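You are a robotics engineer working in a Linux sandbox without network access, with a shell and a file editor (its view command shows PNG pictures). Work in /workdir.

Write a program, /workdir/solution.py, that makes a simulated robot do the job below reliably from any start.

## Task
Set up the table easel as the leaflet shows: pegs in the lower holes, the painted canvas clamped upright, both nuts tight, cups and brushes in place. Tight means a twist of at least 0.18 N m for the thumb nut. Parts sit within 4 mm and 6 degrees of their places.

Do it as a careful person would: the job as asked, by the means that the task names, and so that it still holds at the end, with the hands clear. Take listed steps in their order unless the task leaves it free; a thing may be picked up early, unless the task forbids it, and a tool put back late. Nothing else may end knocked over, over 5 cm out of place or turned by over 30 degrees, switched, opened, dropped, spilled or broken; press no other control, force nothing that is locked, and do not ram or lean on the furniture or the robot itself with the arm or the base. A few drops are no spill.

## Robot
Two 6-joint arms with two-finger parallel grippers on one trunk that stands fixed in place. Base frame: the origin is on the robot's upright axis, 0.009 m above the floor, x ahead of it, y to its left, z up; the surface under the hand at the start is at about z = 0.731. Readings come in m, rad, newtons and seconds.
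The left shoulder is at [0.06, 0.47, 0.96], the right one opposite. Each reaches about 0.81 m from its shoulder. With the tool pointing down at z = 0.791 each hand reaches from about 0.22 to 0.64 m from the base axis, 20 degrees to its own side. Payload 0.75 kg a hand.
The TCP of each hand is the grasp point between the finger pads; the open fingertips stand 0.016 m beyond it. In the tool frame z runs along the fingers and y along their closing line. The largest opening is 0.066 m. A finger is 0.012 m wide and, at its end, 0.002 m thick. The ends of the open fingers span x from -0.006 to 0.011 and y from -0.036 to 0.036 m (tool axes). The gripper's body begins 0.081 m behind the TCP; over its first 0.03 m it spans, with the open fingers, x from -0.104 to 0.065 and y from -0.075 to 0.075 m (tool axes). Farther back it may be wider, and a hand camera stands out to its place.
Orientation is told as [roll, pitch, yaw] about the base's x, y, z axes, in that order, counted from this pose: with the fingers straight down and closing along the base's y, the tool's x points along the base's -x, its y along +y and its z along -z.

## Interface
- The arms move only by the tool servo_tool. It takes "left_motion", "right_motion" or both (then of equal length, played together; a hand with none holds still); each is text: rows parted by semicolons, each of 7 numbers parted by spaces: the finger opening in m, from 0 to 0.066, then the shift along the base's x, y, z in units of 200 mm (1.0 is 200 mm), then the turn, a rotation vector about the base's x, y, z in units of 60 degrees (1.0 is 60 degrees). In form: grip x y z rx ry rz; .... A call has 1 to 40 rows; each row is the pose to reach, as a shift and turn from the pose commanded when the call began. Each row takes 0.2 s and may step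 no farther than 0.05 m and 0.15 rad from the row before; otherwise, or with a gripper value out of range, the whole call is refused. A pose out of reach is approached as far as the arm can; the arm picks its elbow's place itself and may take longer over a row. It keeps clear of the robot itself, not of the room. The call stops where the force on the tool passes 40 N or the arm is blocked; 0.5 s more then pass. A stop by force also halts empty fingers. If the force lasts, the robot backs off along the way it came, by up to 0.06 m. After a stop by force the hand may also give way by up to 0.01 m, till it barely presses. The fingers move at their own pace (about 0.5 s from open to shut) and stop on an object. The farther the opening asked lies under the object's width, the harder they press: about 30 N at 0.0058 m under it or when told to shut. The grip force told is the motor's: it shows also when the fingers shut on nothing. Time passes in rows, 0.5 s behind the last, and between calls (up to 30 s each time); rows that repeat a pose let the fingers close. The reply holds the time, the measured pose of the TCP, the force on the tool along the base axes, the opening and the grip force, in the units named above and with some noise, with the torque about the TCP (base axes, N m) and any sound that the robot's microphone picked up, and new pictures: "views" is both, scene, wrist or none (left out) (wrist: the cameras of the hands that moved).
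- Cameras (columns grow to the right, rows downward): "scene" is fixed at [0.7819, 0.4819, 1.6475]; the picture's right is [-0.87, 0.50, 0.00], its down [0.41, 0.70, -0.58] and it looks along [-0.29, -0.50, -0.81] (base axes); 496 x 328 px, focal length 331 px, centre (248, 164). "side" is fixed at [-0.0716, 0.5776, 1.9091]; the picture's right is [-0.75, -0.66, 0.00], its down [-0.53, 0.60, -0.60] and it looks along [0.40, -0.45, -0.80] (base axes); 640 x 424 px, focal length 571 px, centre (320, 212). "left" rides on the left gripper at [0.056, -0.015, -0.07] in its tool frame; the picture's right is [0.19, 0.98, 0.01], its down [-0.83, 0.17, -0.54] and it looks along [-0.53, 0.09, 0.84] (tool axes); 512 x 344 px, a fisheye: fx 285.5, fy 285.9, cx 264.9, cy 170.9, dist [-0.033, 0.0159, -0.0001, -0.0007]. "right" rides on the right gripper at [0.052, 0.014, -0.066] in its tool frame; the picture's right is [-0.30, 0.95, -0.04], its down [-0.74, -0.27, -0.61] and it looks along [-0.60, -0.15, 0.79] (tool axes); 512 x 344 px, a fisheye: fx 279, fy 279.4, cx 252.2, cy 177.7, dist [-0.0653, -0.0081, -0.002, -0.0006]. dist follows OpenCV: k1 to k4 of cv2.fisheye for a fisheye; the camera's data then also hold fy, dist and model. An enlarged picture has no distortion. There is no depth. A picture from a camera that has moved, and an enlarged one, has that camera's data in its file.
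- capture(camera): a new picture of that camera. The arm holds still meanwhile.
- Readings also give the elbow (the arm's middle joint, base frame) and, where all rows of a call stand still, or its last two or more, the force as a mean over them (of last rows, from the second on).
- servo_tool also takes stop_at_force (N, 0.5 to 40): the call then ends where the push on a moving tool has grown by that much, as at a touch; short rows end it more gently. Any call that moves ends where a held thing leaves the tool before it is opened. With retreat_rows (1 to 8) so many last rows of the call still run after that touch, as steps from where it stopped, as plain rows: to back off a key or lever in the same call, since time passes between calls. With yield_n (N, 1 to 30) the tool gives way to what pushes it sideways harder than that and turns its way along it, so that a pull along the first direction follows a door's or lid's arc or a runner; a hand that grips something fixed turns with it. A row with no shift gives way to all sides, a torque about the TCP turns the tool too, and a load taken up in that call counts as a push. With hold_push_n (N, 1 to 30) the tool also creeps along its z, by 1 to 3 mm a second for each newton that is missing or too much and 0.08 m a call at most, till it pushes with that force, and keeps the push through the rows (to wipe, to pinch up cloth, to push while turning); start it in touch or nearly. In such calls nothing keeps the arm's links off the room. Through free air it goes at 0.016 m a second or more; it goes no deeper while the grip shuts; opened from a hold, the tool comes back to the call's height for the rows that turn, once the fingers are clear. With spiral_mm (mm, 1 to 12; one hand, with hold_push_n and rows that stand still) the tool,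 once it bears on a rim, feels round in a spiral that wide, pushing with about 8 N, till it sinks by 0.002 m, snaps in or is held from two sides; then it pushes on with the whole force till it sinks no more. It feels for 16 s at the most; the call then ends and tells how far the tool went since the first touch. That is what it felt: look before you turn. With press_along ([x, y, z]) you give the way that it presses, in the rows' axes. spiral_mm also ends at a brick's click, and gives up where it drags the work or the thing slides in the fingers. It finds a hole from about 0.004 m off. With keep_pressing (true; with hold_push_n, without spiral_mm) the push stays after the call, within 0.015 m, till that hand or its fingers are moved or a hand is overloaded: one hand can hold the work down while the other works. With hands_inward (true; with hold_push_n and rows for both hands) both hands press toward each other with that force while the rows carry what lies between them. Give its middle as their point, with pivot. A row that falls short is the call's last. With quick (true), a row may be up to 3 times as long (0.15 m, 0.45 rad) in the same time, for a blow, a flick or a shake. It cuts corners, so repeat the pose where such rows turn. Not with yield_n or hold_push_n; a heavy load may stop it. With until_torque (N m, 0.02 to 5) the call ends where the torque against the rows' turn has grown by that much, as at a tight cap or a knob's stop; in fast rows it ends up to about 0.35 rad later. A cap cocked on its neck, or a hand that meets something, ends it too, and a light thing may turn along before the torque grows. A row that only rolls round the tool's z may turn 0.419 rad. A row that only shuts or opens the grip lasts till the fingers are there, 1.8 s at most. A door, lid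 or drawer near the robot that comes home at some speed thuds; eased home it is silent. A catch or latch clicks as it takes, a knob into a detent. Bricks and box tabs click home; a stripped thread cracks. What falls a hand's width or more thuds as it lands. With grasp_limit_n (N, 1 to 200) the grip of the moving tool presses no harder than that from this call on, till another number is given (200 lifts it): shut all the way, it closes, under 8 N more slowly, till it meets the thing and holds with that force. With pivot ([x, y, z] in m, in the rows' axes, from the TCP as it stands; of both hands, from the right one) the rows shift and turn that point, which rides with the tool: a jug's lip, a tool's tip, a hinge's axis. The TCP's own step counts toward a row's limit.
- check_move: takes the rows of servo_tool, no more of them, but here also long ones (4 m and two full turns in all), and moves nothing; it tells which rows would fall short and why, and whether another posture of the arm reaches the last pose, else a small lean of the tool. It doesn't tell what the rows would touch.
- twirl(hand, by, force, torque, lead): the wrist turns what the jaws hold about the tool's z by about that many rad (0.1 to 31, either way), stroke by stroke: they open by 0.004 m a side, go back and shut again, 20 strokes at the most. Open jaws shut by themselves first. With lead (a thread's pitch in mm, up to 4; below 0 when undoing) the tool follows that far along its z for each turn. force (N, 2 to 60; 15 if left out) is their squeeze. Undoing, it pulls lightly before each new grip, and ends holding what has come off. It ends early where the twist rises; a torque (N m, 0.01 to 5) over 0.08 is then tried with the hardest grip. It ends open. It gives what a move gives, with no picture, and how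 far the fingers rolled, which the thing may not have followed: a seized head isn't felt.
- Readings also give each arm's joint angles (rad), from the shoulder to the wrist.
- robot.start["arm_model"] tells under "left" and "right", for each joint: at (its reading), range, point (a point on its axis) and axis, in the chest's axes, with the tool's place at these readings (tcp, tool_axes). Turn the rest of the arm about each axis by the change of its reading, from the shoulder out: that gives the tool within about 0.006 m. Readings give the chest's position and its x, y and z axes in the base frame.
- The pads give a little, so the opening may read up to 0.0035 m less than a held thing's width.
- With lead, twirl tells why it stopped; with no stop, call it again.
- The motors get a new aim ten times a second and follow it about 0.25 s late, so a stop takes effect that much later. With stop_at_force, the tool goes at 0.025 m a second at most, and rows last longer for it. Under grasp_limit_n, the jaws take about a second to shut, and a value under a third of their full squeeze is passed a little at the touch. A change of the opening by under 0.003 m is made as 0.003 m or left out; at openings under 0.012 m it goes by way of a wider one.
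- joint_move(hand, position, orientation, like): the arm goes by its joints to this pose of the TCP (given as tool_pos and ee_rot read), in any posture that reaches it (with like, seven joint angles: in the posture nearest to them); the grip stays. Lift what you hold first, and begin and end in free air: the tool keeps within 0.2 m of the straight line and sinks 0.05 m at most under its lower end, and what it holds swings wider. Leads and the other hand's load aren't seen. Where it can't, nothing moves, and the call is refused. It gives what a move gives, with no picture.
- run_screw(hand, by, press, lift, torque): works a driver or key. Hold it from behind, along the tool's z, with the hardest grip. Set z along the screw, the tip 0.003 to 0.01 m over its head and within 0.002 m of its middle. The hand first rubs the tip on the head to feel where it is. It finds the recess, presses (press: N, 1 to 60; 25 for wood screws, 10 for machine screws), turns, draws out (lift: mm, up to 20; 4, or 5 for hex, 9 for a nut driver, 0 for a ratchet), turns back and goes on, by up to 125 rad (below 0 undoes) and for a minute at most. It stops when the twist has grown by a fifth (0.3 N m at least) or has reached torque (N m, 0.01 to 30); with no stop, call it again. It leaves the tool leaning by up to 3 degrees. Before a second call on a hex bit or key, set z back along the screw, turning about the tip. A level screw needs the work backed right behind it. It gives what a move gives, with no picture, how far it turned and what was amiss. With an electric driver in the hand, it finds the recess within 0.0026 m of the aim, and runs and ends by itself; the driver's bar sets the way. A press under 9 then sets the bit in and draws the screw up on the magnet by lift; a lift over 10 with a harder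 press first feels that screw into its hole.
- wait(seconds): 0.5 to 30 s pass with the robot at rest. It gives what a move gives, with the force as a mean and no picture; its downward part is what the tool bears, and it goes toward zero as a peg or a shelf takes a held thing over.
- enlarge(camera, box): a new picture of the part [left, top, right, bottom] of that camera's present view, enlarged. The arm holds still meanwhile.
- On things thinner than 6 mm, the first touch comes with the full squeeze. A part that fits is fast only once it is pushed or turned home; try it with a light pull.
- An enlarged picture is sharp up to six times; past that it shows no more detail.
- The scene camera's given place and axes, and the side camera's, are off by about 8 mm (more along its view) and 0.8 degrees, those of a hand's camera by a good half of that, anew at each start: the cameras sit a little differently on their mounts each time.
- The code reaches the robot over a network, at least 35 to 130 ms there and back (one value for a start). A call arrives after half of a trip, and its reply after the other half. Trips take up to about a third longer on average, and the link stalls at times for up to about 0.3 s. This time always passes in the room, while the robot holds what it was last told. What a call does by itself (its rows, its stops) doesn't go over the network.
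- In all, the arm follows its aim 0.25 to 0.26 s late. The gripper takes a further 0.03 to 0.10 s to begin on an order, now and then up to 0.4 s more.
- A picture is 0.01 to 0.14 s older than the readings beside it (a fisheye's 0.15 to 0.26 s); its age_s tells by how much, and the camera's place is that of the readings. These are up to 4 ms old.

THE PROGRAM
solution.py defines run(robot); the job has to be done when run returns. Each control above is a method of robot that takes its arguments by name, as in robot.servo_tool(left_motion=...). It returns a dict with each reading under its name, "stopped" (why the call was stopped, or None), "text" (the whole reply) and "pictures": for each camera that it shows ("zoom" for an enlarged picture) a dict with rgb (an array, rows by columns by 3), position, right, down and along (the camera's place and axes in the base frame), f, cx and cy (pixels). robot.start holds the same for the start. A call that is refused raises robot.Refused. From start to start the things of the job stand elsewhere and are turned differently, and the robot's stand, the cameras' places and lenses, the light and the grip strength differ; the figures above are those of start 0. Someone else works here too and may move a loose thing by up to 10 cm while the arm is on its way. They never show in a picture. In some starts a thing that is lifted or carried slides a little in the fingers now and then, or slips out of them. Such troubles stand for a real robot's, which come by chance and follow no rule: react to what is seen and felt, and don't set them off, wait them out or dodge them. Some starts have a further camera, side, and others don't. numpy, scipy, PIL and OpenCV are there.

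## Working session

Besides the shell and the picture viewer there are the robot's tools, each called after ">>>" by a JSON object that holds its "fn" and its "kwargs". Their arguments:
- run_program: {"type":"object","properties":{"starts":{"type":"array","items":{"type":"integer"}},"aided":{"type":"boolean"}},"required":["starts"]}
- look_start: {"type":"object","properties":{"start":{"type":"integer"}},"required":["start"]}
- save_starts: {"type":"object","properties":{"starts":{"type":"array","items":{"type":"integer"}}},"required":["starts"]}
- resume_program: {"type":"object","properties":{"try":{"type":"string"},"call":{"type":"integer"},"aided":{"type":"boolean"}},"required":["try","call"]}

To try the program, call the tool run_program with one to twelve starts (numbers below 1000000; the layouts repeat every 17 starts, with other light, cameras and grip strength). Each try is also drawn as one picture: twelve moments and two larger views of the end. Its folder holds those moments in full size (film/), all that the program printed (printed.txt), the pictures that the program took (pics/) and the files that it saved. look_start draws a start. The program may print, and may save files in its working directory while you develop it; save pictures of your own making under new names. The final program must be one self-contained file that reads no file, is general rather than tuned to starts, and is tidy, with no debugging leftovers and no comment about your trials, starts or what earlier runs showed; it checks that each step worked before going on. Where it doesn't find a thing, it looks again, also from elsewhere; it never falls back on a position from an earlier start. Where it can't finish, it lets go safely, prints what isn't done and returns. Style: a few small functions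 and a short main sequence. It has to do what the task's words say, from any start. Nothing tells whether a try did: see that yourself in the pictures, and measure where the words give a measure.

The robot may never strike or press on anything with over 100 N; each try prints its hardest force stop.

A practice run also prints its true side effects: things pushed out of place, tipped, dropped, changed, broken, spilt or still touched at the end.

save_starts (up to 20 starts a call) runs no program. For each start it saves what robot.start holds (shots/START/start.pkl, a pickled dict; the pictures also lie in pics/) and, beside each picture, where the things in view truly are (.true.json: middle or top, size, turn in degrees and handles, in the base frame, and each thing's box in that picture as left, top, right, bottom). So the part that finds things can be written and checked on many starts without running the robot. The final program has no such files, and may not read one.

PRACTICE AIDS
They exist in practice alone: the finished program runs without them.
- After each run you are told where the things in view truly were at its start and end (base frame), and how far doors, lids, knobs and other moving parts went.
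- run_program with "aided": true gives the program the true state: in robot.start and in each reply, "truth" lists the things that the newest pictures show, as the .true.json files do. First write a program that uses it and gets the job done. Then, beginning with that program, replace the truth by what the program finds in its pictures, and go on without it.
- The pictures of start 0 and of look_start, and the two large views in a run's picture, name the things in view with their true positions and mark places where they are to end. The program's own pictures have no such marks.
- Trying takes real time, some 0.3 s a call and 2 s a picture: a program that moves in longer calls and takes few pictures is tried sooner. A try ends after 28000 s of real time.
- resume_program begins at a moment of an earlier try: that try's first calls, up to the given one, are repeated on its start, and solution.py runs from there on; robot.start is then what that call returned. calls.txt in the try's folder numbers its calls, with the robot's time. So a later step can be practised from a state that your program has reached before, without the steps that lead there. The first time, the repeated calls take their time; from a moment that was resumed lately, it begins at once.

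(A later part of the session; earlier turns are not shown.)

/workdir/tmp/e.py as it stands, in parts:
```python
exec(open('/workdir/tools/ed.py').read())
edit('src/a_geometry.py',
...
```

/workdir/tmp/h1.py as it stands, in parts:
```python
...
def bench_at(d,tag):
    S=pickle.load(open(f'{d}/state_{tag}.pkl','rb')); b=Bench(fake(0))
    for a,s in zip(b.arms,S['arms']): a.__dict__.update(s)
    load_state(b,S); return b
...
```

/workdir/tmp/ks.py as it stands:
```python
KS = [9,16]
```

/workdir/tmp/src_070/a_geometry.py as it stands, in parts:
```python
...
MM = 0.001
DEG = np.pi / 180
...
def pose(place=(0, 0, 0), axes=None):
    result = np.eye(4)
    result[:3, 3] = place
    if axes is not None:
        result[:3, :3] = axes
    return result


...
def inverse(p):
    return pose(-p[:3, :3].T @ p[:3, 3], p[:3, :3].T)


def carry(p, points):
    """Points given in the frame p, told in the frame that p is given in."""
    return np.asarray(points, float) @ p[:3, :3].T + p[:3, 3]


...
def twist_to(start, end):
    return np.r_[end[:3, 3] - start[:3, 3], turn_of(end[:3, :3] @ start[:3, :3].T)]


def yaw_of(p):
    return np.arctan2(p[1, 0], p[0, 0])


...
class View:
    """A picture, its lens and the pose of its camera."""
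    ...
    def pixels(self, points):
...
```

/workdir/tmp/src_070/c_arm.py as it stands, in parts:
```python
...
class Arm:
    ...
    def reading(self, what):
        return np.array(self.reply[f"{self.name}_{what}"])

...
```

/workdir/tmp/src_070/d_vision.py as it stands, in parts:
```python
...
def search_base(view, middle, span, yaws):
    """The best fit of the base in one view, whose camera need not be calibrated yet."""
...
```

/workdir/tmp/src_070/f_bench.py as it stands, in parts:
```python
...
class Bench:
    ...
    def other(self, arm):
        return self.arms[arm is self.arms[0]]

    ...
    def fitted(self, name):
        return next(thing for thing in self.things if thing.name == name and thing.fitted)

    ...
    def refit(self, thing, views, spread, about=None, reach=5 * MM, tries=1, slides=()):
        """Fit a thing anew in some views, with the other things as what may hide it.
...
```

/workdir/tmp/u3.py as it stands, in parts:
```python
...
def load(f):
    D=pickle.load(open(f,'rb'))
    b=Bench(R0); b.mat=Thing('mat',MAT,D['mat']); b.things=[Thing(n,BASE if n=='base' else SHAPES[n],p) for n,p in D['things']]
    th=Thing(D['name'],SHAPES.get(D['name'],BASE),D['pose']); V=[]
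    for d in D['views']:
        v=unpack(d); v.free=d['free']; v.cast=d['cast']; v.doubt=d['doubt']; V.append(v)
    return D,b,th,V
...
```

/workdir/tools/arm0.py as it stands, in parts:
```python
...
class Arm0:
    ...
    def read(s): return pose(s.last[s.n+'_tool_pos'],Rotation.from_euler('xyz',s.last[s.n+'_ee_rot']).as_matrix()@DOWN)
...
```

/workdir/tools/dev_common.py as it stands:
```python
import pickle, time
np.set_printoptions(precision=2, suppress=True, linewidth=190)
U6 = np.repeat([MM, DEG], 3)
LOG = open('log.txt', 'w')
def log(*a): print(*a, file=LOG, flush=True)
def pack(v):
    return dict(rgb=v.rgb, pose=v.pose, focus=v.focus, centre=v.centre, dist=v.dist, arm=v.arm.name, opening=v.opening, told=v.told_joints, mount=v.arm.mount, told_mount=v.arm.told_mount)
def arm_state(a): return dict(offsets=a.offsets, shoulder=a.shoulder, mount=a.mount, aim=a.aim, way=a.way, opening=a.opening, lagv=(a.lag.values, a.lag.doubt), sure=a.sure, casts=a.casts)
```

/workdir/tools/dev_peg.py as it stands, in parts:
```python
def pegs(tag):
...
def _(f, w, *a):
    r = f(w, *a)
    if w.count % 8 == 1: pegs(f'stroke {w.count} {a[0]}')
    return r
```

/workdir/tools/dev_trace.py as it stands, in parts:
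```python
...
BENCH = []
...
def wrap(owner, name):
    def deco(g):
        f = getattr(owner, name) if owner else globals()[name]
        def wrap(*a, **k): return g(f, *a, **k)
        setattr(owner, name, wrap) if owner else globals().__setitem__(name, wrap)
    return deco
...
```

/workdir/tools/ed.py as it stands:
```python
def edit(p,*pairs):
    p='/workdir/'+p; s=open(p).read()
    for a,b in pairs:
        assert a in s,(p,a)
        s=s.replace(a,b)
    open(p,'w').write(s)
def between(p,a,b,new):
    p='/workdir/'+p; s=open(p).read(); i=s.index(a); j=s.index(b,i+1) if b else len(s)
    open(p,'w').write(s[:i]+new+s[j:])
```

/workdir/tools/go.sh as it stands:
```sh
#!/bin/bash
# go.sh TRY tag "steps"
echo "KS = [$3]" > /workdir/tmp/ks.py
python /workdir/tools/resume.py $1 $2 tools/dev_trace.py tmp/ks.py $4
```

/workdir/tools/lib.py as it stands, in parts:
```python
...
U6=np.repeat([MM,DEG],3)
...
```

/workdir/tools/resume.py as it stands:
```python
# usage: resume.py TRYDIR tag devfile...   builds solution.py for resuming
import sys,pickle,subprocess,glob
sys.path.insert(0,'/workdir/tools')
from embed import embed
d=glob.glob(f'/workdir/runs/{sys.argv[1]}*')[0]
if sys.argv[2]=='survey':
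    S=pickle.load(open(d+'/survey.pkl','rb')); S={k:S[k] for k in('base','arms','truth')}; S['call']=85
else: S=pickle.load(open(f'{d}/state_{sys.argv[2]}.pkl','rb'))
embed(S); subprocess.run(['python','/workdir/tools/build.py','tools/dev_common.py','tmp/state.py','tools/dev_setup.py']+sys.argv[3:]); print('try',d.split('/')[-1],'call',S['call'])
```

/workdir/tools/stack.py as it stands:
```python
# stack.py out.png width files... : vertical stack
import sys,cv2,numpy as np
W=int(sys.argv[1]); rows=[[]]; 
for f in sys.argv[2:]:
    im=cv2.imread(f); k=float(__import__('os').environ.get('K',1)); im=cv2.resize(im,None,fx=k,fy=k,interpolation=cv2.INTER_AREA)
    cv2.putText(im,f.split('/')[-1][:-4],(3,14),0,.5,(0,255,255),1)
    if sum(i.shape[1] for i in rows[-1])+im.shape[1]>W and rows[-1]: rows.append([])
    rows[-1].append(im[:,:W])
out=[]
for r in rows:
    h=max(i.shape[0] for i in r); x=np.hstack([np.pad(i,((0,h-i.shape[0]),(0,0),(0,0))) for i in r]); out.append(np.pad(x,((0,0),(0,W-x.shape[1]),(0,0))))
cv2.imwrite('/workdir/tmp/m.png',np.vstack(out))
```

```bash
cd /workdir && for d in runs/070_*; do echo == $d; grep -h "  touch\|press\|helper\|CANVAS" $d/log.txt | sed 's/\[[0-9]* t[0-9]* cpu.*//; s/  */ /g' | tr '\n' ' ' | sed 's/ touch/\n touch/g'; echo; done
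```

```text
== runs/070_start120

 touch left [-0. 0.87 0.5 ] [-0.6 -0.1 1.1] [ 0.1 -0.3 0.7]   press True 2 [-2.4 -1.1 -1.1] [1.3 0.6 5.1]  helper [-2.4 -1.3 -1. ] [ 1.8 -0.7 3.8]  helper [-2.2 -1.1 -0.4] [-1.6 0.3 1.4] 
 touch left [-0. 0.78 0.63] [ 0.3 -0.3 0.1] [0.5 0.2 1.5]   press True 1 [ 0.4 -1.1 -0.6] [0.3 1.1 5.8]  helper [ 0.1 -1.3 -0.8] [-0.2 0.2 5.8]  helper [-0.2 -2. -0.1] [-1. 0.9 1.4]  CANVAS [-1.2 0. -0. ] 
== runs/070_start121

 touch right [ 0. -0.78 0.63] [-0.4 -0.3 0.1] [0.5 0.6 0.8]   press True 1 [-0.6 -0.4 -0.9] [1.1 0. 4.8]  helper [-1.1 -0.3 -1.2] [-0.5 -1.1 4.6]  helper [-2. 0.1 -1. ] [0.5 0.5 2.4] 
 touch right [-0. -0.81 0.59] [-0.7 0. 0.7] [ 0.4 -0.4 0.7]   press True 2 [-0.9 0.6 -1. ] [-0.1 0.2 4.8]  helper [-1.6 1.6 -1.5] [1.1 0.3 3.9]  helper [-0.8 0.4 -0.8] [-1.2 -1.4 1.9]  CANVAS [ 4.7 0. -0. ] 
 touch right [-0. -0.16 0.99] [ 1.7 -1.3 -0.6] [-2.7 -3.6 1.3]   CANVAS [ 2.5 0. -0. ] 
 touch right [-0. -0.16 0.99] [ 1.1 -1.1 -0.3] [-1.9 -2.5 0.9]   CANVAS [-0.5 -0. -0. ] 
== runs/070_start122

 touch right [ 0. -0.78 0.63] [-0.1 0.4 1.7] [ 0.7 -0.2 0.2]   press True 2 [-1.6 0.8 -1.1] [0.9 0.1 3.5]  helper [-1.7 1. -1.2] [ 0.7 -0.2 4.3]  helper [-2.4 1.7 -0.8] [-1.2 -0.5 1.5] 
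 touch left [-0. 0.78 0.63] [ 0.2 -0. 1.3] [0.5 0.1 0.9]   press True 2 [-1.6 -0.3 -1.7] [ 1.2 -0.5 3.2]  helper [-1.8 -0.4 -1.9] [ 0.8 -0.2 4.3]  helper [-1.3 -0.9 -1.6] [-0.2 -0.4 0.8]  CANVAS [ 2.5 -0. 0. ] 
 touch right [-0. -0.1 0.99] [ 1.1 0.1 -0.3] [-2.8 -1.2 0.5]   CANVAS [ 0.5 0. -0. ] 
== runs/070_start125

 touch left [-0. 0.78 0.63] [-0.7 0.7 0.2] [-2.3 1.7 0.6]   press True 2 [ 1.2 0.9 -1.4] [-2.1 2.4 3.6]  helper [ 1.8 1.2 -1.4] [-1.8 1.4 2.6]  helper [ 2.2 1.3 -1.5] [-1.1 0.6 2.9] 
 touch right [ 0. -0.81 0.59] [0.3 0. 0.2] [-2.8 -0.5 1.9]   press True 1 [ 1.9 -0.1 -0.3] [-2.4 -0.9 3.3]  helper [ 2.8 -0. -0.1] [-1. 0.5 4. ]  helper [ 3.4 -0.2 0. ] [1.2 0.9 1.2]  CANVAS [ 2.8 -0. 0. ] 
 touch left [0. 0.31 0.95] [-0.6 0.4 -0.5] [-2.4 1.9 1.6]   CANVAS [1.5 0. 0. ] 
== runs/070_start130

 touch right [-0. -0.78 0.63] [ 0.1 -0.3 0.2] [1.4 0.3 2. ]   press True 2 [-0.6 -0.6 -1.9] [-0.5 -1. 5.2]  helper [-1. -0.2 -1.9] [ 0.1 -0.7 5.4]  helper [-0.6 1. -2.1] [-1. 0.4 1.8] 
 touch left [-0. 0.78 0.63] [ 0. -1. 0.7] [-0.1 -0.3 2.3]   press True 2 [-0.6 -1.3 -1.4] [-0.4 0.6 5. ]  helper [-1. -1.7 -1.6] [0.5 0.5 4.7]  helper [-0.1 -1.5 -1.7] [-1.3 0.6 1.7]  CANVAS [1. 0. 0.] 
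== runs/070_start131

 touch left [0. 0.87 0.5 ] [0. 0.5 0.6] [-1.2 1.4 1.4]   press True 1 [ 1.5 0.8 -0.7] [-1.8 1.3 2.8]  helper [ 1.8 0.9 -0.9] [-1.7 1.3 3.3]  helper [ 2.6 0.6 -0.6] [0.2 0.6 1.5] 
 touch left [0. 0.87 0.5 ] [-0.3 0.1 -0.3] [-1.3 2.4 1.5]   press True 1 [ 1.2 0. -1.2] [-2. 2.2 5.7]  helper [ 1.7 -0.5 -1.2] [-1.5 1.3 4.9]  helper [ 1.9 -1.3 -0.5] [0.3 0.2 0. ]  CANVAS [0. 0. 0.] 
== runs/070_start133

 touch left [0. 0.87 0.5 ] [0.5 0.3 0.8] [-2.1 1.3 1.6]   press True 1 [1.6 0. 0.7] [-0.4 0.7 1.6]  helper [1.5 0.6 0.2] [-2. -0.1 3.1]  helper [4.8 1.9 0.9] [-0.8 -0.3 0. ] 
 touch left [0. 0.87 0.5 ] [ 0.1 -0.5 0.5] [-2. 2.2 2.5]   press True 1 [ 1. -0.9 -0.3] [-2.2 1.6 2.8]  helper [ 1.1 -0.9 -0.3] [-1.3 2.3 3.3]  helper [ 3.9 -0.5 -1. ] [-0.7 -0.7 0.3]  CANVAS [2.3 0. 0. ] 
 touch left [0. 0.16 0.99] [ 1.2 1.8 -0.3] [-1.5 2.4 0.4]   CANVAS [ 2.5 0. -0. ] 
 touch left [-0. 0.16 0.99] [ 1.5 1.2 -0.2] [-1.6 3. 0.6]   CANVAS [-0.5 0. 0. ] 
== runs/070_start134

 touch right [ 0. -0.78 0.63] [-0.7 -0.4 -0.2] [0.6 0. 0.8]   press True 2 [-2.3 -0.1 -2. ] [ 0.5 -0.3 4.7]  helper [-2.5 0.4 -2.1] [1.4 0. 4.8]  helper [-3.4 1.1 -1.6] [-0.1 0.2 1.5] 
 touch left [-0. 0.78 0.63] [ 0.1 -0.9 0.2] [0.8 0.5 0.7]   press True 1 [ 0.5 -1.7 -0.4] [-0.3 0.9 4.5]  helper [ 0.1 -2. -0.6] [0.8 0.8 5.1]  helper [ 0.4 -2. -0.5] [-0.1 -0.3 2.2]  CANVAS [ 2.2 -0. 0. ] 
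 touch right [-0. -0.1 0.99] [ 0.5 -1.6 -1.2] [-2.3 -1.8 0.5]   CANVAS [ 0.5 0. -0. ] 
```

```bash
cd /workdir && python - <<'E'
exec(open('/workdir/tools/ed.py').read())
edit('tools/dev_peg.py',("    if w.count % 8 == 1: pegs(f'stroke {w.count} {a[0]}')\n    return r","""    if w.count % 3 == 1: pegs(f's{w.count} {helper(w)}')
    return r
def helper(w): a = BENCH[0].other(w.arm); L = BENCH[0].fitted('ledge').pose[:3, :3]; return f"{(twist_to(a.on, a.pose)[:3] @ L / MM).round(1)}{(a.reading('wrist_force') @ L).round()}"
@wrap(Winder, 'twist')
def _(f, w): r = f(w); pegs(f'tw {helper(w)}'); return r"""))
E
tools/go.sh 070_start133 n9 "9,10" tools/dev_peg.py
```

```text
2586 lines
try 070_start133 call 770
```

>>> {"fn": "resume_program", "kwargs": {"try": "070_start133", "call": 770, "aided": true}}

```text
start 133: the program ran to its end; ended at 2060 s after 353 calls; force stops 0; side effects: none; picture: runs/071_start133/film.png
truly, at the start (base frame, m): easel base middle [0.423, -0.11, 0.786], turned 97.0 degrees; easel upright middle [0.552, 0.02, 0.873], turned 90.0 degrees; rest peg middle [0.271, -0.335, 0.772], turned -55.0 degrees; easel upright middle [0.552, -0.12, 0.873], turned 90.0 degrees; rest peg middle [0.282, -0.422, 0.772], turned 64.0 degrees; cross rail middle [0.327, 0.224, 0.762], turned 86.0 degrees; picture ledge middle [0.402, 0.194, 0.766], turned 91.0 degrees; top clamp middle [0.475, 0.216, 0.765], turned 98.0 degrees; head rail middle [0.581, 0.284, 0.761], turned -148.0 degrees; painted canvas middle [0.562, -0.355, 0.805], turned 90.0 degrees; dipper cup middle [0.296, -0.238, 0.774], turned 70.0 degrees; dipper cup middle [0.35, -0.536, 0.768], turned 12.0 degrees; blue stencil brush middle [0.442, -0.434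, 0.816], turned -14.0 degrees; green stencil brush middle [0.484, -0.35, 0.811], turned 41.0 degrees; yellow stencil brush middle [0.462, -0.29, 0.806], turned 90.0 degrees; thumb nut middle [0.284, -0.154, 0.763], turned 24.0 degrees
truly, at the end (base frame, m): easel base middle [0.422, -0.111, 0.786], turned 96.0 degrees; easel upright middle [0.4, -0.053, 0.896], turned 96.0 degrees; rest peg middle [0.431, -0.17, 0.838], turned -120.0 degrees; easel upright middle [0.412, -0.172, 0.896], turned 96.0 degrees; rest peg middle [0.419, -0.051, 0.838], turned -92.0 degrees; cross rail middle [0.419, -0.111, 0.821], turned 96.0 degrees; picture ledge middle [0.423, -0.11, 0.855], turned 96.0 degrees; top clamp middle [0.401, -0.113, 0.96], turned 96.0 degrees; head rail middle [0.386, -0.114, 0.994], turned 96.0 degrees; painted canvas middle [0.419, -0.11, 0.909], turned 96.0 degrees; dipper cup middle [0.296, -0.237, 0.774], turned 70.0 degrees; dipper cup middle [0.35, -0.536, 0.768], turned 12.0 degrees; blue stencil brush middle [0.442, -0.433, 0.816], turned -14.0 degrees; green stencil brush middle [0.484, -0.35, 0.811], turned 41.0 degrees; yellow stencil brush middle [0.462, -0.29, 0.806], turned 89.0 degrees; thumb nut middle [0.391, -0.174, 1.008], turned 113.0 degrees
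fitted 11 [1122 t2060 cpu22] MB 364
```

```bash
cd /workdir; grep -h "PEGS\|press\|touch\|TROUBLE" runs/071_start133/log.txt | sed 's/\[[0-9]* t[0-9]* cpu.*//; s/  */ /g' | cut -c1-190
```

```text
 touch left [0. 0.87 0.5 ] [0.3 0.7 1. ] [-1.4 2.1 1.7] 
 press True 1 [1.6 1. 0.9] [-0.3 0.9 2.2]
PEGS s1 [ 1. -2.2 0.2][-0. -0. 3.] peg [-60,-9,58]/84 peg [61,-9,58]/84 led [1,-10,75]/6 can [0,-14,130]/11 cla [0,-6,184]/11 
PEGS s4 [ 0.8 -2.6 -0.1][ 1. -0. 3.] peg [-60,-9,58]/84 peg [61,-9,58]/84 led [1,-10,75]/6 can [1,-15,129]/9 cla [0,-7,183]/16 
PEGS s7 [ 1. -2.3 -0.5][3. 2. 3.] peg [-60,-9,58]/84 peg [61,-9,58]/85 led [1,-10,75]/5 can [1,-16,129]/9 cla [0,-7,183]/15 
PEGS s10 [ 1. -2.3 -0.4][1. 0. 3.] peg [-60,-9,58]/84 peg [60,-8,58]/85 led [0,-10,75]/5 can [0,-16,129]/9 cla [0,-7,183]/16 
PEGS s13 [ 0.9 -2.3 -0.4][2. 1. 3.] peg [-60,-9,58]/84 peg [61,-9,58]/85 led [0,-10,75]/5 can [0,-17,129]/9 cla [0,-7,183]/15 
PEGS tw [ 1.2 -3.6 0.2][ 0. -1. 0.] peg [-60,-8,58]/84 peg [60,-8,58]/84 led [0,-10,75]/6 can [0,-16,129]/9 cla [-1,-5,183]/16 
PEGS tw [ 1.2 -3.6 0.4][1. 0. 0.] peg [-60,-8,58]/84 peg [61,-9,58]/84 led [0,-10,75]/6 can [0,-16,129]/9 cla [0,-6,183]/16 
 touch left [-0. 0.87 0.5 ] [ 0.2 -0.1 0.6] [-1.8 2.3 1.4] 
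 press True 1 [ 1.2 -0.3 0.3] [-3.2 2.6 3.8]
PEGS s1 [-0.7 -1.9 0. ][3. 1. 4.] peg [-60,-9,58]/84 peg [60,-8,58]/85 led [0,-10,75]/5 can [0,-16,129]/9 cla [0,-7,183]/16 
PEGS s4 [-0.8 -2.7 -0.3][1. 0. 4.] peg [-60,-9,58]/84 peg [60,-8,58]/85 led [0,-10,75]/5 can [0,-16,129]/9 cla [0,-7,183]/16 
PEGS s7 [-1.1 -2.6 -0.3][1. 1. 3.] peg [-60,-9,58]/84 peg [60,-8,58]/85 led [0,-10,75]/5 can [0,-16,129]/9 cla [0,-7,183]/16 
PEGS s10 [-1.2 -2.9 -0.2][1. 1. 2.] peg [-60,-9,58]/84 peg [60,-8,58]/85 led [0,-10,75]/5 can [0,-16,129]/9 cla [0,-7,183]/16 
PEGS s13 [-1.3 -2.9 -0.2][1. 1. 2.] peg [-60,-9,58]/84 peg [60,-8,58]/85 led [0,-10,75]/5 can [0,-16,129]/8 cla [0,-7,183]/16 
PEGS tw [-0.8 -4.5 0.2][-0. -1. 0.] peg [-60,-8,58]/84 peg [60,-8,58]/84 led [0,-9,76]/6 can [1,-15,129]/9 cla [0,-6,183]/17 
PEGS tw [-0.8 -4.6 0.2][ 1. 0. -0.] peg [-60,-8,58]/83 peg [60,-8,58]/84 led [0,-9,76]/7 can [1,-15,129]/9 cla [0,-6,183]/17 
PEGS after nut peg [-60,-8,58]/83 peg [60,-8,58]/83 led [1,-9,75]/7 can [1,-15,129]/9 cla [0,-6,183]/17 
PEGS end blu [-322,12,40]/0 cro [0,1,43]/10 cup [-415,121,10]/0 cup [-112,142,20]/0 bas [0,4,8]/0 upr [-60,1,119]/11 upr [60,0,119]/11 gre [-244,-37,26]/0 hea [1,3,219]/11 can [1,-15,129]/9 
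```

```bash
cd /workdir && grep -h "stroke\|come nut\|twist" runs/071_start133/log.txt | sed 's/\[[0-9]* t[0-9]* cpu.*//; s/  */ /g' | cut -c1-120; for d in runs/070_*; do echo $d; grep -h "stroke 1 \|stroke 7 \|stroke 13 " $d/log.txt | sed 's/.*0.12//; s/ T [-0-9.]* F//; s/ 0.02.*//; s/  */ /g' | tr '\n' ';'; echo; done; ls runs/070_start133/pics | sed -n '1,400p' | grep png | tr '\n' ' ' | cut -c1-100; grep -n "enlarge" runs/070_start133/calls.txt | awk '$1+0>760 && $1+0<1110' | cut -d: -f2 | cut -d' ' -f1 | tr '\n' ' '
```

```text
 0 come nut moved [-1.1 0.8 -1.6 -0.4 -0.1 1.3] sup 0.83 78 0.88
 stroke 1 right 165 (165.0, 6) 0.12 165 [ 0.2 0.7 -0.6] T 0.02 F [ 3. -3. -0.] 0.0259 
 stroke 7 right 165 (165.0, 6) 0.12 165 [ 0.1 1.4 -0.2] T 0.06 F [ 1. -3. -1.] 0.0259 
 stroke 13 right 165 (165.0, 6) 0.12 165 [1.3 1.1 0. ] T 0.03 F [ 2. -3. 0.] 0.0255 
 stroke 14 right 165 (165.0, 6) 0.12 STOP 30 [ 0.2 -1.2 0.1] T -0.02 F [-0. -0. -0.] 0.0259 
 stroke 15 right 165 (100.5, 2) 0.12 STOP 80 [ 0.1 -0.4 -0.6] T 0.02 F [-0. 0. 0.] 0.0252 
 twist 0.34 idle [-4 -1 -3 1 -1 -2 -2 0 3] T [15 12 7 10 27 32 32 30 27] w [9 9 5 2 2 5 5 5 9] drift 1.0 lever 0.0 
 twist 0.34 idle [-1 3 4 -1 1 -3 3 0 1] T [28 23 17 9 4 16 25 35 28] w [9 9 9 9 5 2 2 5 5] drift 1.5 lever -0.0 
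 4 come nut moved [ 1.5 0.5 -0.8 -1.5 0.1 8.5] sup 0.83 77 0.88
 stroke 1 right 165 (165.0, 6) 0.12 165 [ 2.1 -0.6 -4.7] T 0.04 F [ 5. -4. -2.] 0.0255 
 stroke 7 right 165 (165.0, 6) 0.12 165 [ 1.5 0.4 -4.1] T -0.02 F [ 6. -4. -2.] 0.0255 
 stroke 13 right 165 (165.0, 6) 0.12 165 [ 3.8 1.3 -0.7] T 0.1 F [ 3. -2. -1.] 0.0255 
 stroke 14 right 165 (165.0, 6) 0.12 STOP 20 [ 0.4 -0. 1. ] T -0.11 F [-3. 3. -4.] 0.0255 
 stroke 15 right 165 (100.5, 2) 0.12 STOP 95 [ 0.3 -1. 2. ] T -0.16 F [ 0. -1. 2.] 0.0255 
 twist 0.31 idle [ 1 1 -1 2 -1 3 2 2 0] T [25 22 32 29 25 17 17 9 2] w [5 5 5 9 9 9 9 9 5] drift 1.8 lever -0.0 
 twist 0.29 idle [ 2 -1 1 0 -1 0 1 -1 0] T [ 2 11 29 28 26 24 13 9 8] w [5 5 5 5 9 9 9 9 5] drift 1.0 lever -0.01 
runs/070_start120
 105 [ 0.6 -1.2 -1.2] [ 3. -2. 0.]; 105 [ 1.2 -0.4 -1.3] [ 4. -2. -1.]; 105 [ 1.7 -0.5 -2.1] [ 6. -3. -1.]; 119 [0.3 0.3 0.5] [ 2. -2. -1.]; 120 [ 0.6 -0.2 0. ] [ 3. -4. -2.]; 119 [ 1.2 -0.5 0.6] [ 3. -4. -1.];
runs/070_start121
 165 [-0.5 0.6 -0.3] [-4. -4. -1.]; 165 [ 0. 0.2 -0.8] [-3. -5. -1.]; 165 [-0.1 0.1 -0.4] [-3. -5. -1.]; 105 [ 0.2 -0.4 -0.1] [-3. -5. -1.]; 105 [ 0.2 -0.3 -0.5] [-4. -5. -0.]; 105 [0.2 0.3 0.3] [-2. -4. 0.];
runs/070_start122
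 90 [ 0.9 -0.4 0.7] [-2. -5. -2.]; 90 [0.6 1. 1.2] [-2. -4. -0.]; 90 [-0.1 0.2 1.3] [-3. -5. -2.]; 104 [ 0.2 -0.2 -0.3] [ 3. -3. -0.]; 105 [-0.3 -0.3 -0.3] [ 5. -4. -1.]; 104 [ 0.6 0.3 -0.3] [ 4. -4. -2.];
runs/070_start125
 165 [ 1.1 0.6 -0.2] [ 5. -4. 0.]; 165 [ 0.8 0.7 -0.7] [ 1. -0. -0.]; 165 [ 1.5 0.8 -0.8] [ 5. -2. -0.]; 135 [-0.1 0.7 -0.4] [3. 2. 1.]; 135 [-0.7 0.7 -1.1] [3. 4. 1.]; 135 [ 0. -0.7 0.2] [3. 3. 1.];
runs/070_start130
 90 [ 0.5 -0.4 -1. ] [-3. -5. -1.]; 89 [ 0.7 -0.5 -0.5] [-3. -4. -1.]; 90 [ 0.7 -0. 0.4] [-2. -3. 0.]; 150 [-0.9 0.2 -0.1] [ 2. -4. -0.]; 150 [ 0.3 -0.2 -0.7] [ 4. -5. -2.]; 149 [ 0.9 0.4 -1.1] [ 3. -5. -1.];
runs/070_start131
 165 [-0.3 -0. -0.2] [ 2. -4. -0.]; 165 [-0.7 0.4 -0.5] [ 1. -4. -1.]; 165 [-0.1 0.8 -0.5] [ 2. -4. -1.]; 165 [ 0.1 -0.5 -0.4] [0. 0. 0.]; 165 [-0.5 -1.2 -2.8] [ 5. -5. -1.]; 165 [-0.2 -0.5 -1.9] [ 4. -5. 1.];
runs/070_start133
 165 [ 1.7 0.4 -0.9] [ 3. -3. 0.]; 165 [ 0. 0.3 -1.6] [ 2. -3. 1.]; 165 [1.1 0.4 0. ] [ 2. -2. 1.]; 165 [ 1. -1.7 -5.4] [ 5. -3. -4.]; 165 [ 1. -1. -2.7] [ 3. -2. -4.]; 165 [ 3.3 1.1 -2.2] [ 2. -1. -5.];
runs/070_start134
 120 [ 0.8 0.3 -0.4] [-3. -4. -1.]; 120 [ 0.4 0.7 -1. ] [-4. -4. 0.]; 120 [0.7 1.8 0. ] [-3. -4. -1.]; 90 [-0.6 0.5 0.6] [ 3. -5. -1.]; 90 [-0.1 0.1 0.1] [ 3. -4. -1.]; 90 [ 0.7 0.1 -0.1] [ 3. -3. 0.];
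000_left.png 000_right.png 000_scene.png 000_side.png 007_left.png 010_left.png 014_left.png 019_rig
767 770 781 898 901 904 907 910 914 927 932 935 939 954 957 969 1088 1091 1094 1097 1100 1103 
```

```bash
cd /workdir && ls runs/070_start133/pics | grep "^\(7[34].\|898\|927\|1088\|11[0-9].\)_.*png" | tr '\n' ' '; K=0.7 python tools/stack.py 1420 runs/070_start133/pics/{898,927,1088}_*.png
```

```text
1149_zoom.png 1152_zoom.png 1155_zoom.png 1158_zoom.png 1161_zoom.png 1164_zoom.png 1179_zoom.png 1185_zoom.png 1189_zoom.png 1191_right.png 1193_zoom.png 730_zoom.png 737_zoom.png 740_zoom.png 742_left.png 744_zoom.png [ WARN:0@0.021] global loadsave.cpp:275 findDecoder imread_('runs/070_start133/pics/898_*.png'): can't open/read file: check file path/integrity
Traceback (most recent call last):
  File "/workdir/tools/stack.py", line 5, in <module>
    im=cv2.imread(f); k=float(__import__('os').environ.get('K',1)); im=cv2.resize(im,None,fx=k,fy=k,interpolation=cv2.INTER_AREA)
                                                                       ~~~~~~~~~~^^^^^^^^^^^^^^^^^^^^^^^^^^^^^^^^^^^^^^^^^^^^^^^^
cv2.error: OpenCV(4.12.0) /io/opencv/modules/imgproc/src/resize.cpp:4208: error: (-215:Assertion failed) !ssize.empty() in function 'resize'
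```

View /workdir/tmp/m.png

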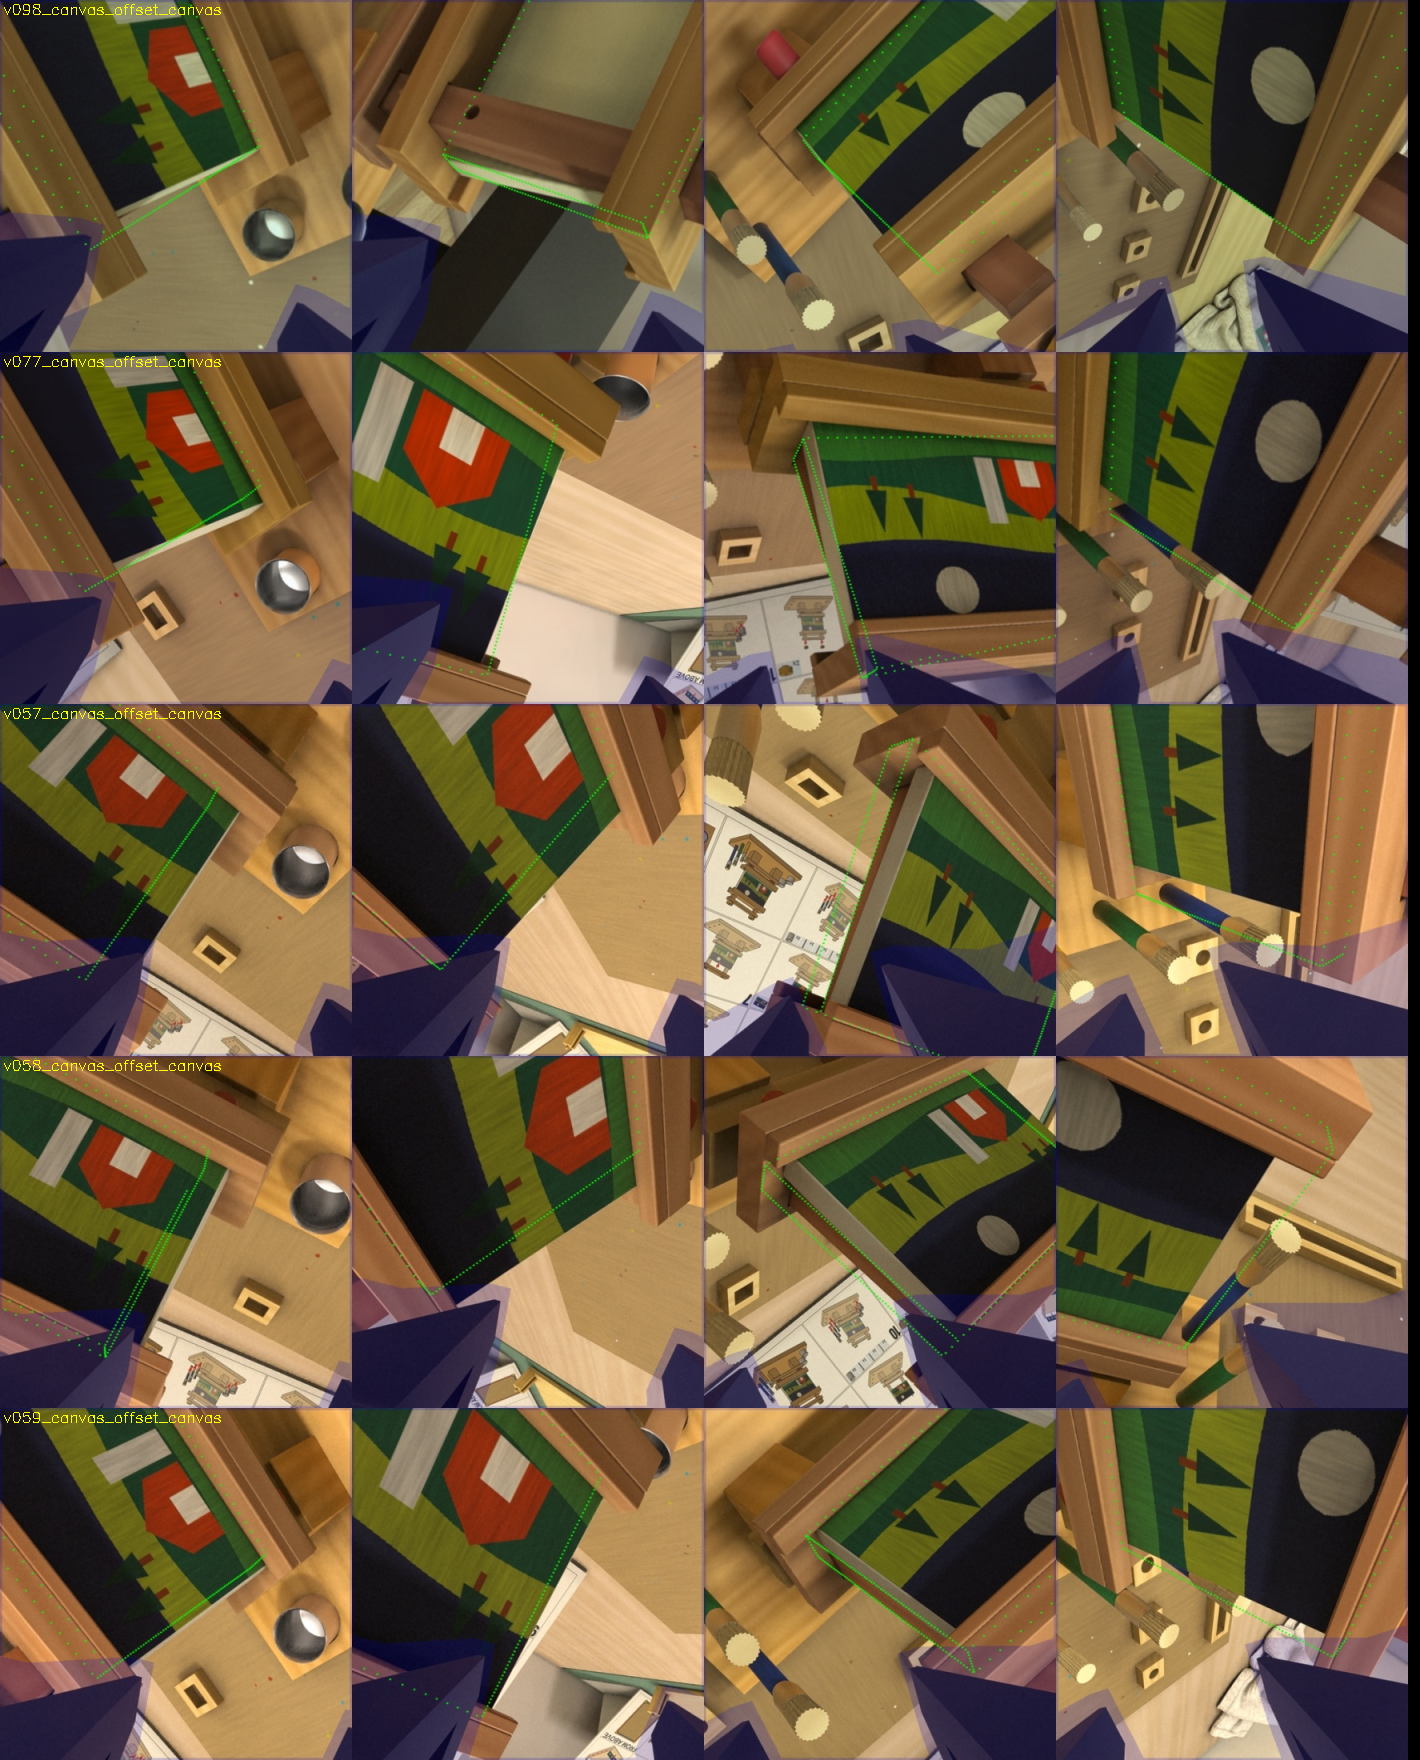

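```bash
cd /workdir && ls runs/070_start133/pics | grep png | sed 's/_.*//' | sort -n | tr '\n' ' '; ls runs/070_start133/film; ls runs/070_start133/v0[3-9]* | sed 's/.*\///' | tr '\n' ' '
```

```text
000 000 000 000 007 010 014 019 022 026 031 035 039 044 049 057 061 066 071 075 080 083 087 091 095 098 103 106 110 114 118 121 125 129 132 136 139 142 146 149 152 156 159 163 166 169 173 176 182 191 197 201 203 206 232 235 241 245 250 259 264 269 271 273 297 300 303 306 310 313 316 320 332 338 342 344 346 382 385 390 393 398 407 413 418 420 422 437 441 444 447 451 460 467 470 472 474 504 508 513 516 519 530 533 535 538 552 557 560 562 564 591 595 598 601 604 613 620 624 626 628 644 647 651 655 659 668 673 677 679 681 706 709 712 715 719 730 737 740 742 744 763 767 772 777 780 789 796 800 802 804 820 823 834 954 958 961 964 967 971 984 989 992 994 996 1011 1015 1027 1149 1152 1155 1158 1161 1164 1179 1185 1189 1191 1193 1211 1214 1217 1220 1223 1232 1239 1242 1244 1246 1262 1266 1269 1272 1277 1286 1292 1296 1298 1300 1338 1342 1345 1349 1352 1362 1368 1371 1373 1375 1398 1401 1404 1407 1410 1421 1427 1431 1433 1435 1454 1458 1461 1465 1469 1473 1488 1493 1497 1501 1505 1518 1523 1527 1531 1535 1539 1543 1546 1549 1552 1555 1558 00_0s.png
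01_81s.png
02_151s.png
03_276s.png
04_433s.png
05_670s.png
06_917s.png
07_1195s.png
08_1476s.png
09_1823s.png
10_2245s.png
11_2716s.png
v030_misplacement_headrail.jpg v031_update_hold_nut.jpg v032_line_up_nut.jpg v033_misplacement_nut.jpg v034_misplacement_nut.jpg v035_update_hold_nut.jpg v036_line_up_nut.jpg v037_misplacement_nut.jpg v038_misplacement_nut.jpg v039_update_hold_cup.jpg v040_line_up_cup.jpg v041_misplacement_cup.jpg v042_update_hold_cup.jpg v043_line_up_cup.jpg v044_misplacement_cup.jpg v045_update_hold_yellowbrush.jpg v046_line_up_yellowbrush.jpg v047_misplacement_yellowbrush.jpg v048_update_hold_greenbrush.jpg v049_line_up_greenbrush.jpg v050_misplacement_greenbrush.jpg v051_update_hold_bluebrush.jpg v052_line_up_bluebrush.jpg v053_misplacement_bluebrush.jpg v054_edge.jpg v055_edge.jpg v056_edge.jpg v057_edge.jpg v058_edge.jpg v059_edge.jpg v060_edge.jpg v061_edge.jpg v062_edge.jpg v063_edge.jpg v064_edge.jpg v065_edge.jpg v066_misplacement_ledge.jpg v067_misplacement_clamp.jpg v068_misplacement_clamp.jpg 
```

```bash
cd /workdir && K=0.7 python tools/stack.py 1420 runs/070_start133/pics/{668,730,789,954,984,1149,1179,1232}_*.png
```

```text
(no output)
```

View /workdir/tmp/m.png

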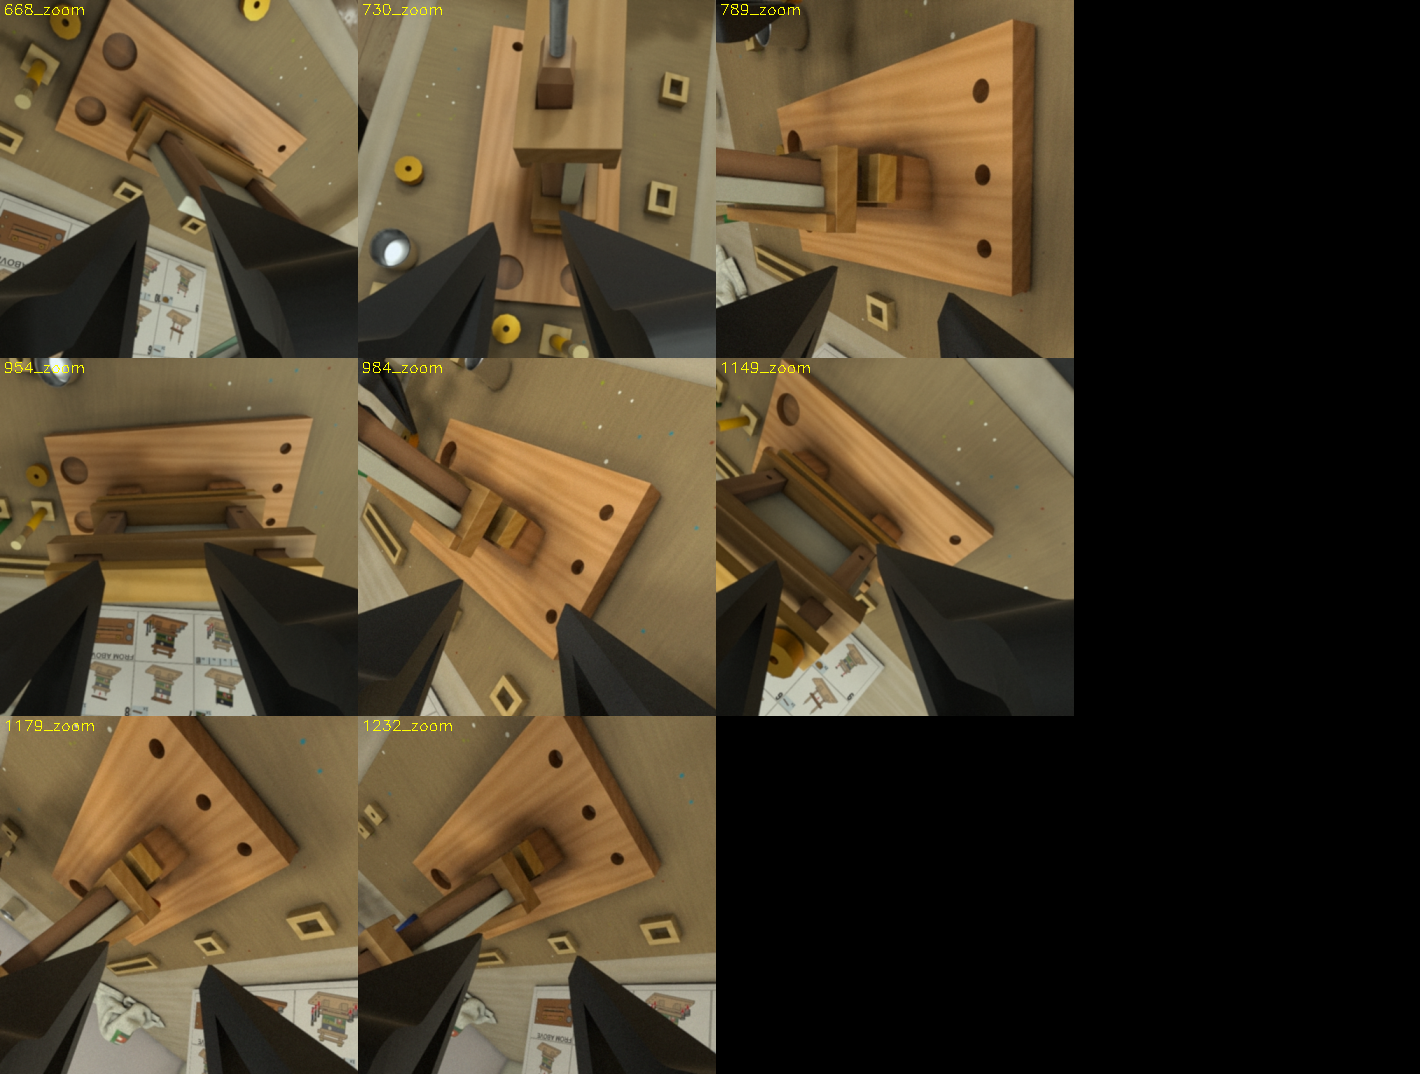

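```bash
cd /workdir && cat > tmp/h3.py <<'E'
import sys,json; sys.path.insert(0,'/workdir/tmp')
from h1 import *
d='/workdir/runs/070_start133'; b=bench_at(d,'s11'); ims=[]
for n in (789,984,1179,1232):
    f=f'{d}/pics/{n}_zoom.png'; v=View(dict(json.load(open(f[:-3]+'json')),rgb=cv2.imread(f)[...,::-1]))
    fb=search_base(v,b.base.pose[:3,3],.05,yaw_of(b.base.pose)+np.arange(-8,9,2)*DEG); v.pose=b.base.pose@inverse(fb.pose)@v.pose
    L=b.fitted('ledge'); F=b.refit(L,[v],[.001,.002,.002,.08,.02,.01],tries=10)
    print(n,round(fb.support,2),(twist_to(np.eye(4),inverse(L.pose)@F.pose)/U6).round(1),round(F.support,2))
    c=v.pixels(carry(L.pose,(.08,0,0))).astype(int); im=v.rgb[c[1]-70:c[1]+70,c[0]-70:c[0]+70,::-1]; ims.append(cv2.resize(cv2.convertScaleAbs(im,alpha=1.5),None,fx=2.5,fy=2.5,interpolation=cv2.INTER_CUBIC))
cv2.imwrite('/workdir/tmp/m.png',np.hstack(ims))
E
python tmp/h3.py
```

```text
789 0.62 [-3.5  0.9 -2.6 -0.3  0.4 -0. ] 0.79
984 0.61 [ 0.   1.  -1.   2.7  0.3 -0.1] 0.78
1179 0.65 [ 1.4 -0.7 -3.9 -2.4  0.7 -0.1] 0.65
1232 0.64 [ 0.5  0.6 -3.7 -0.3  1.7 -0.6] 0.81
```

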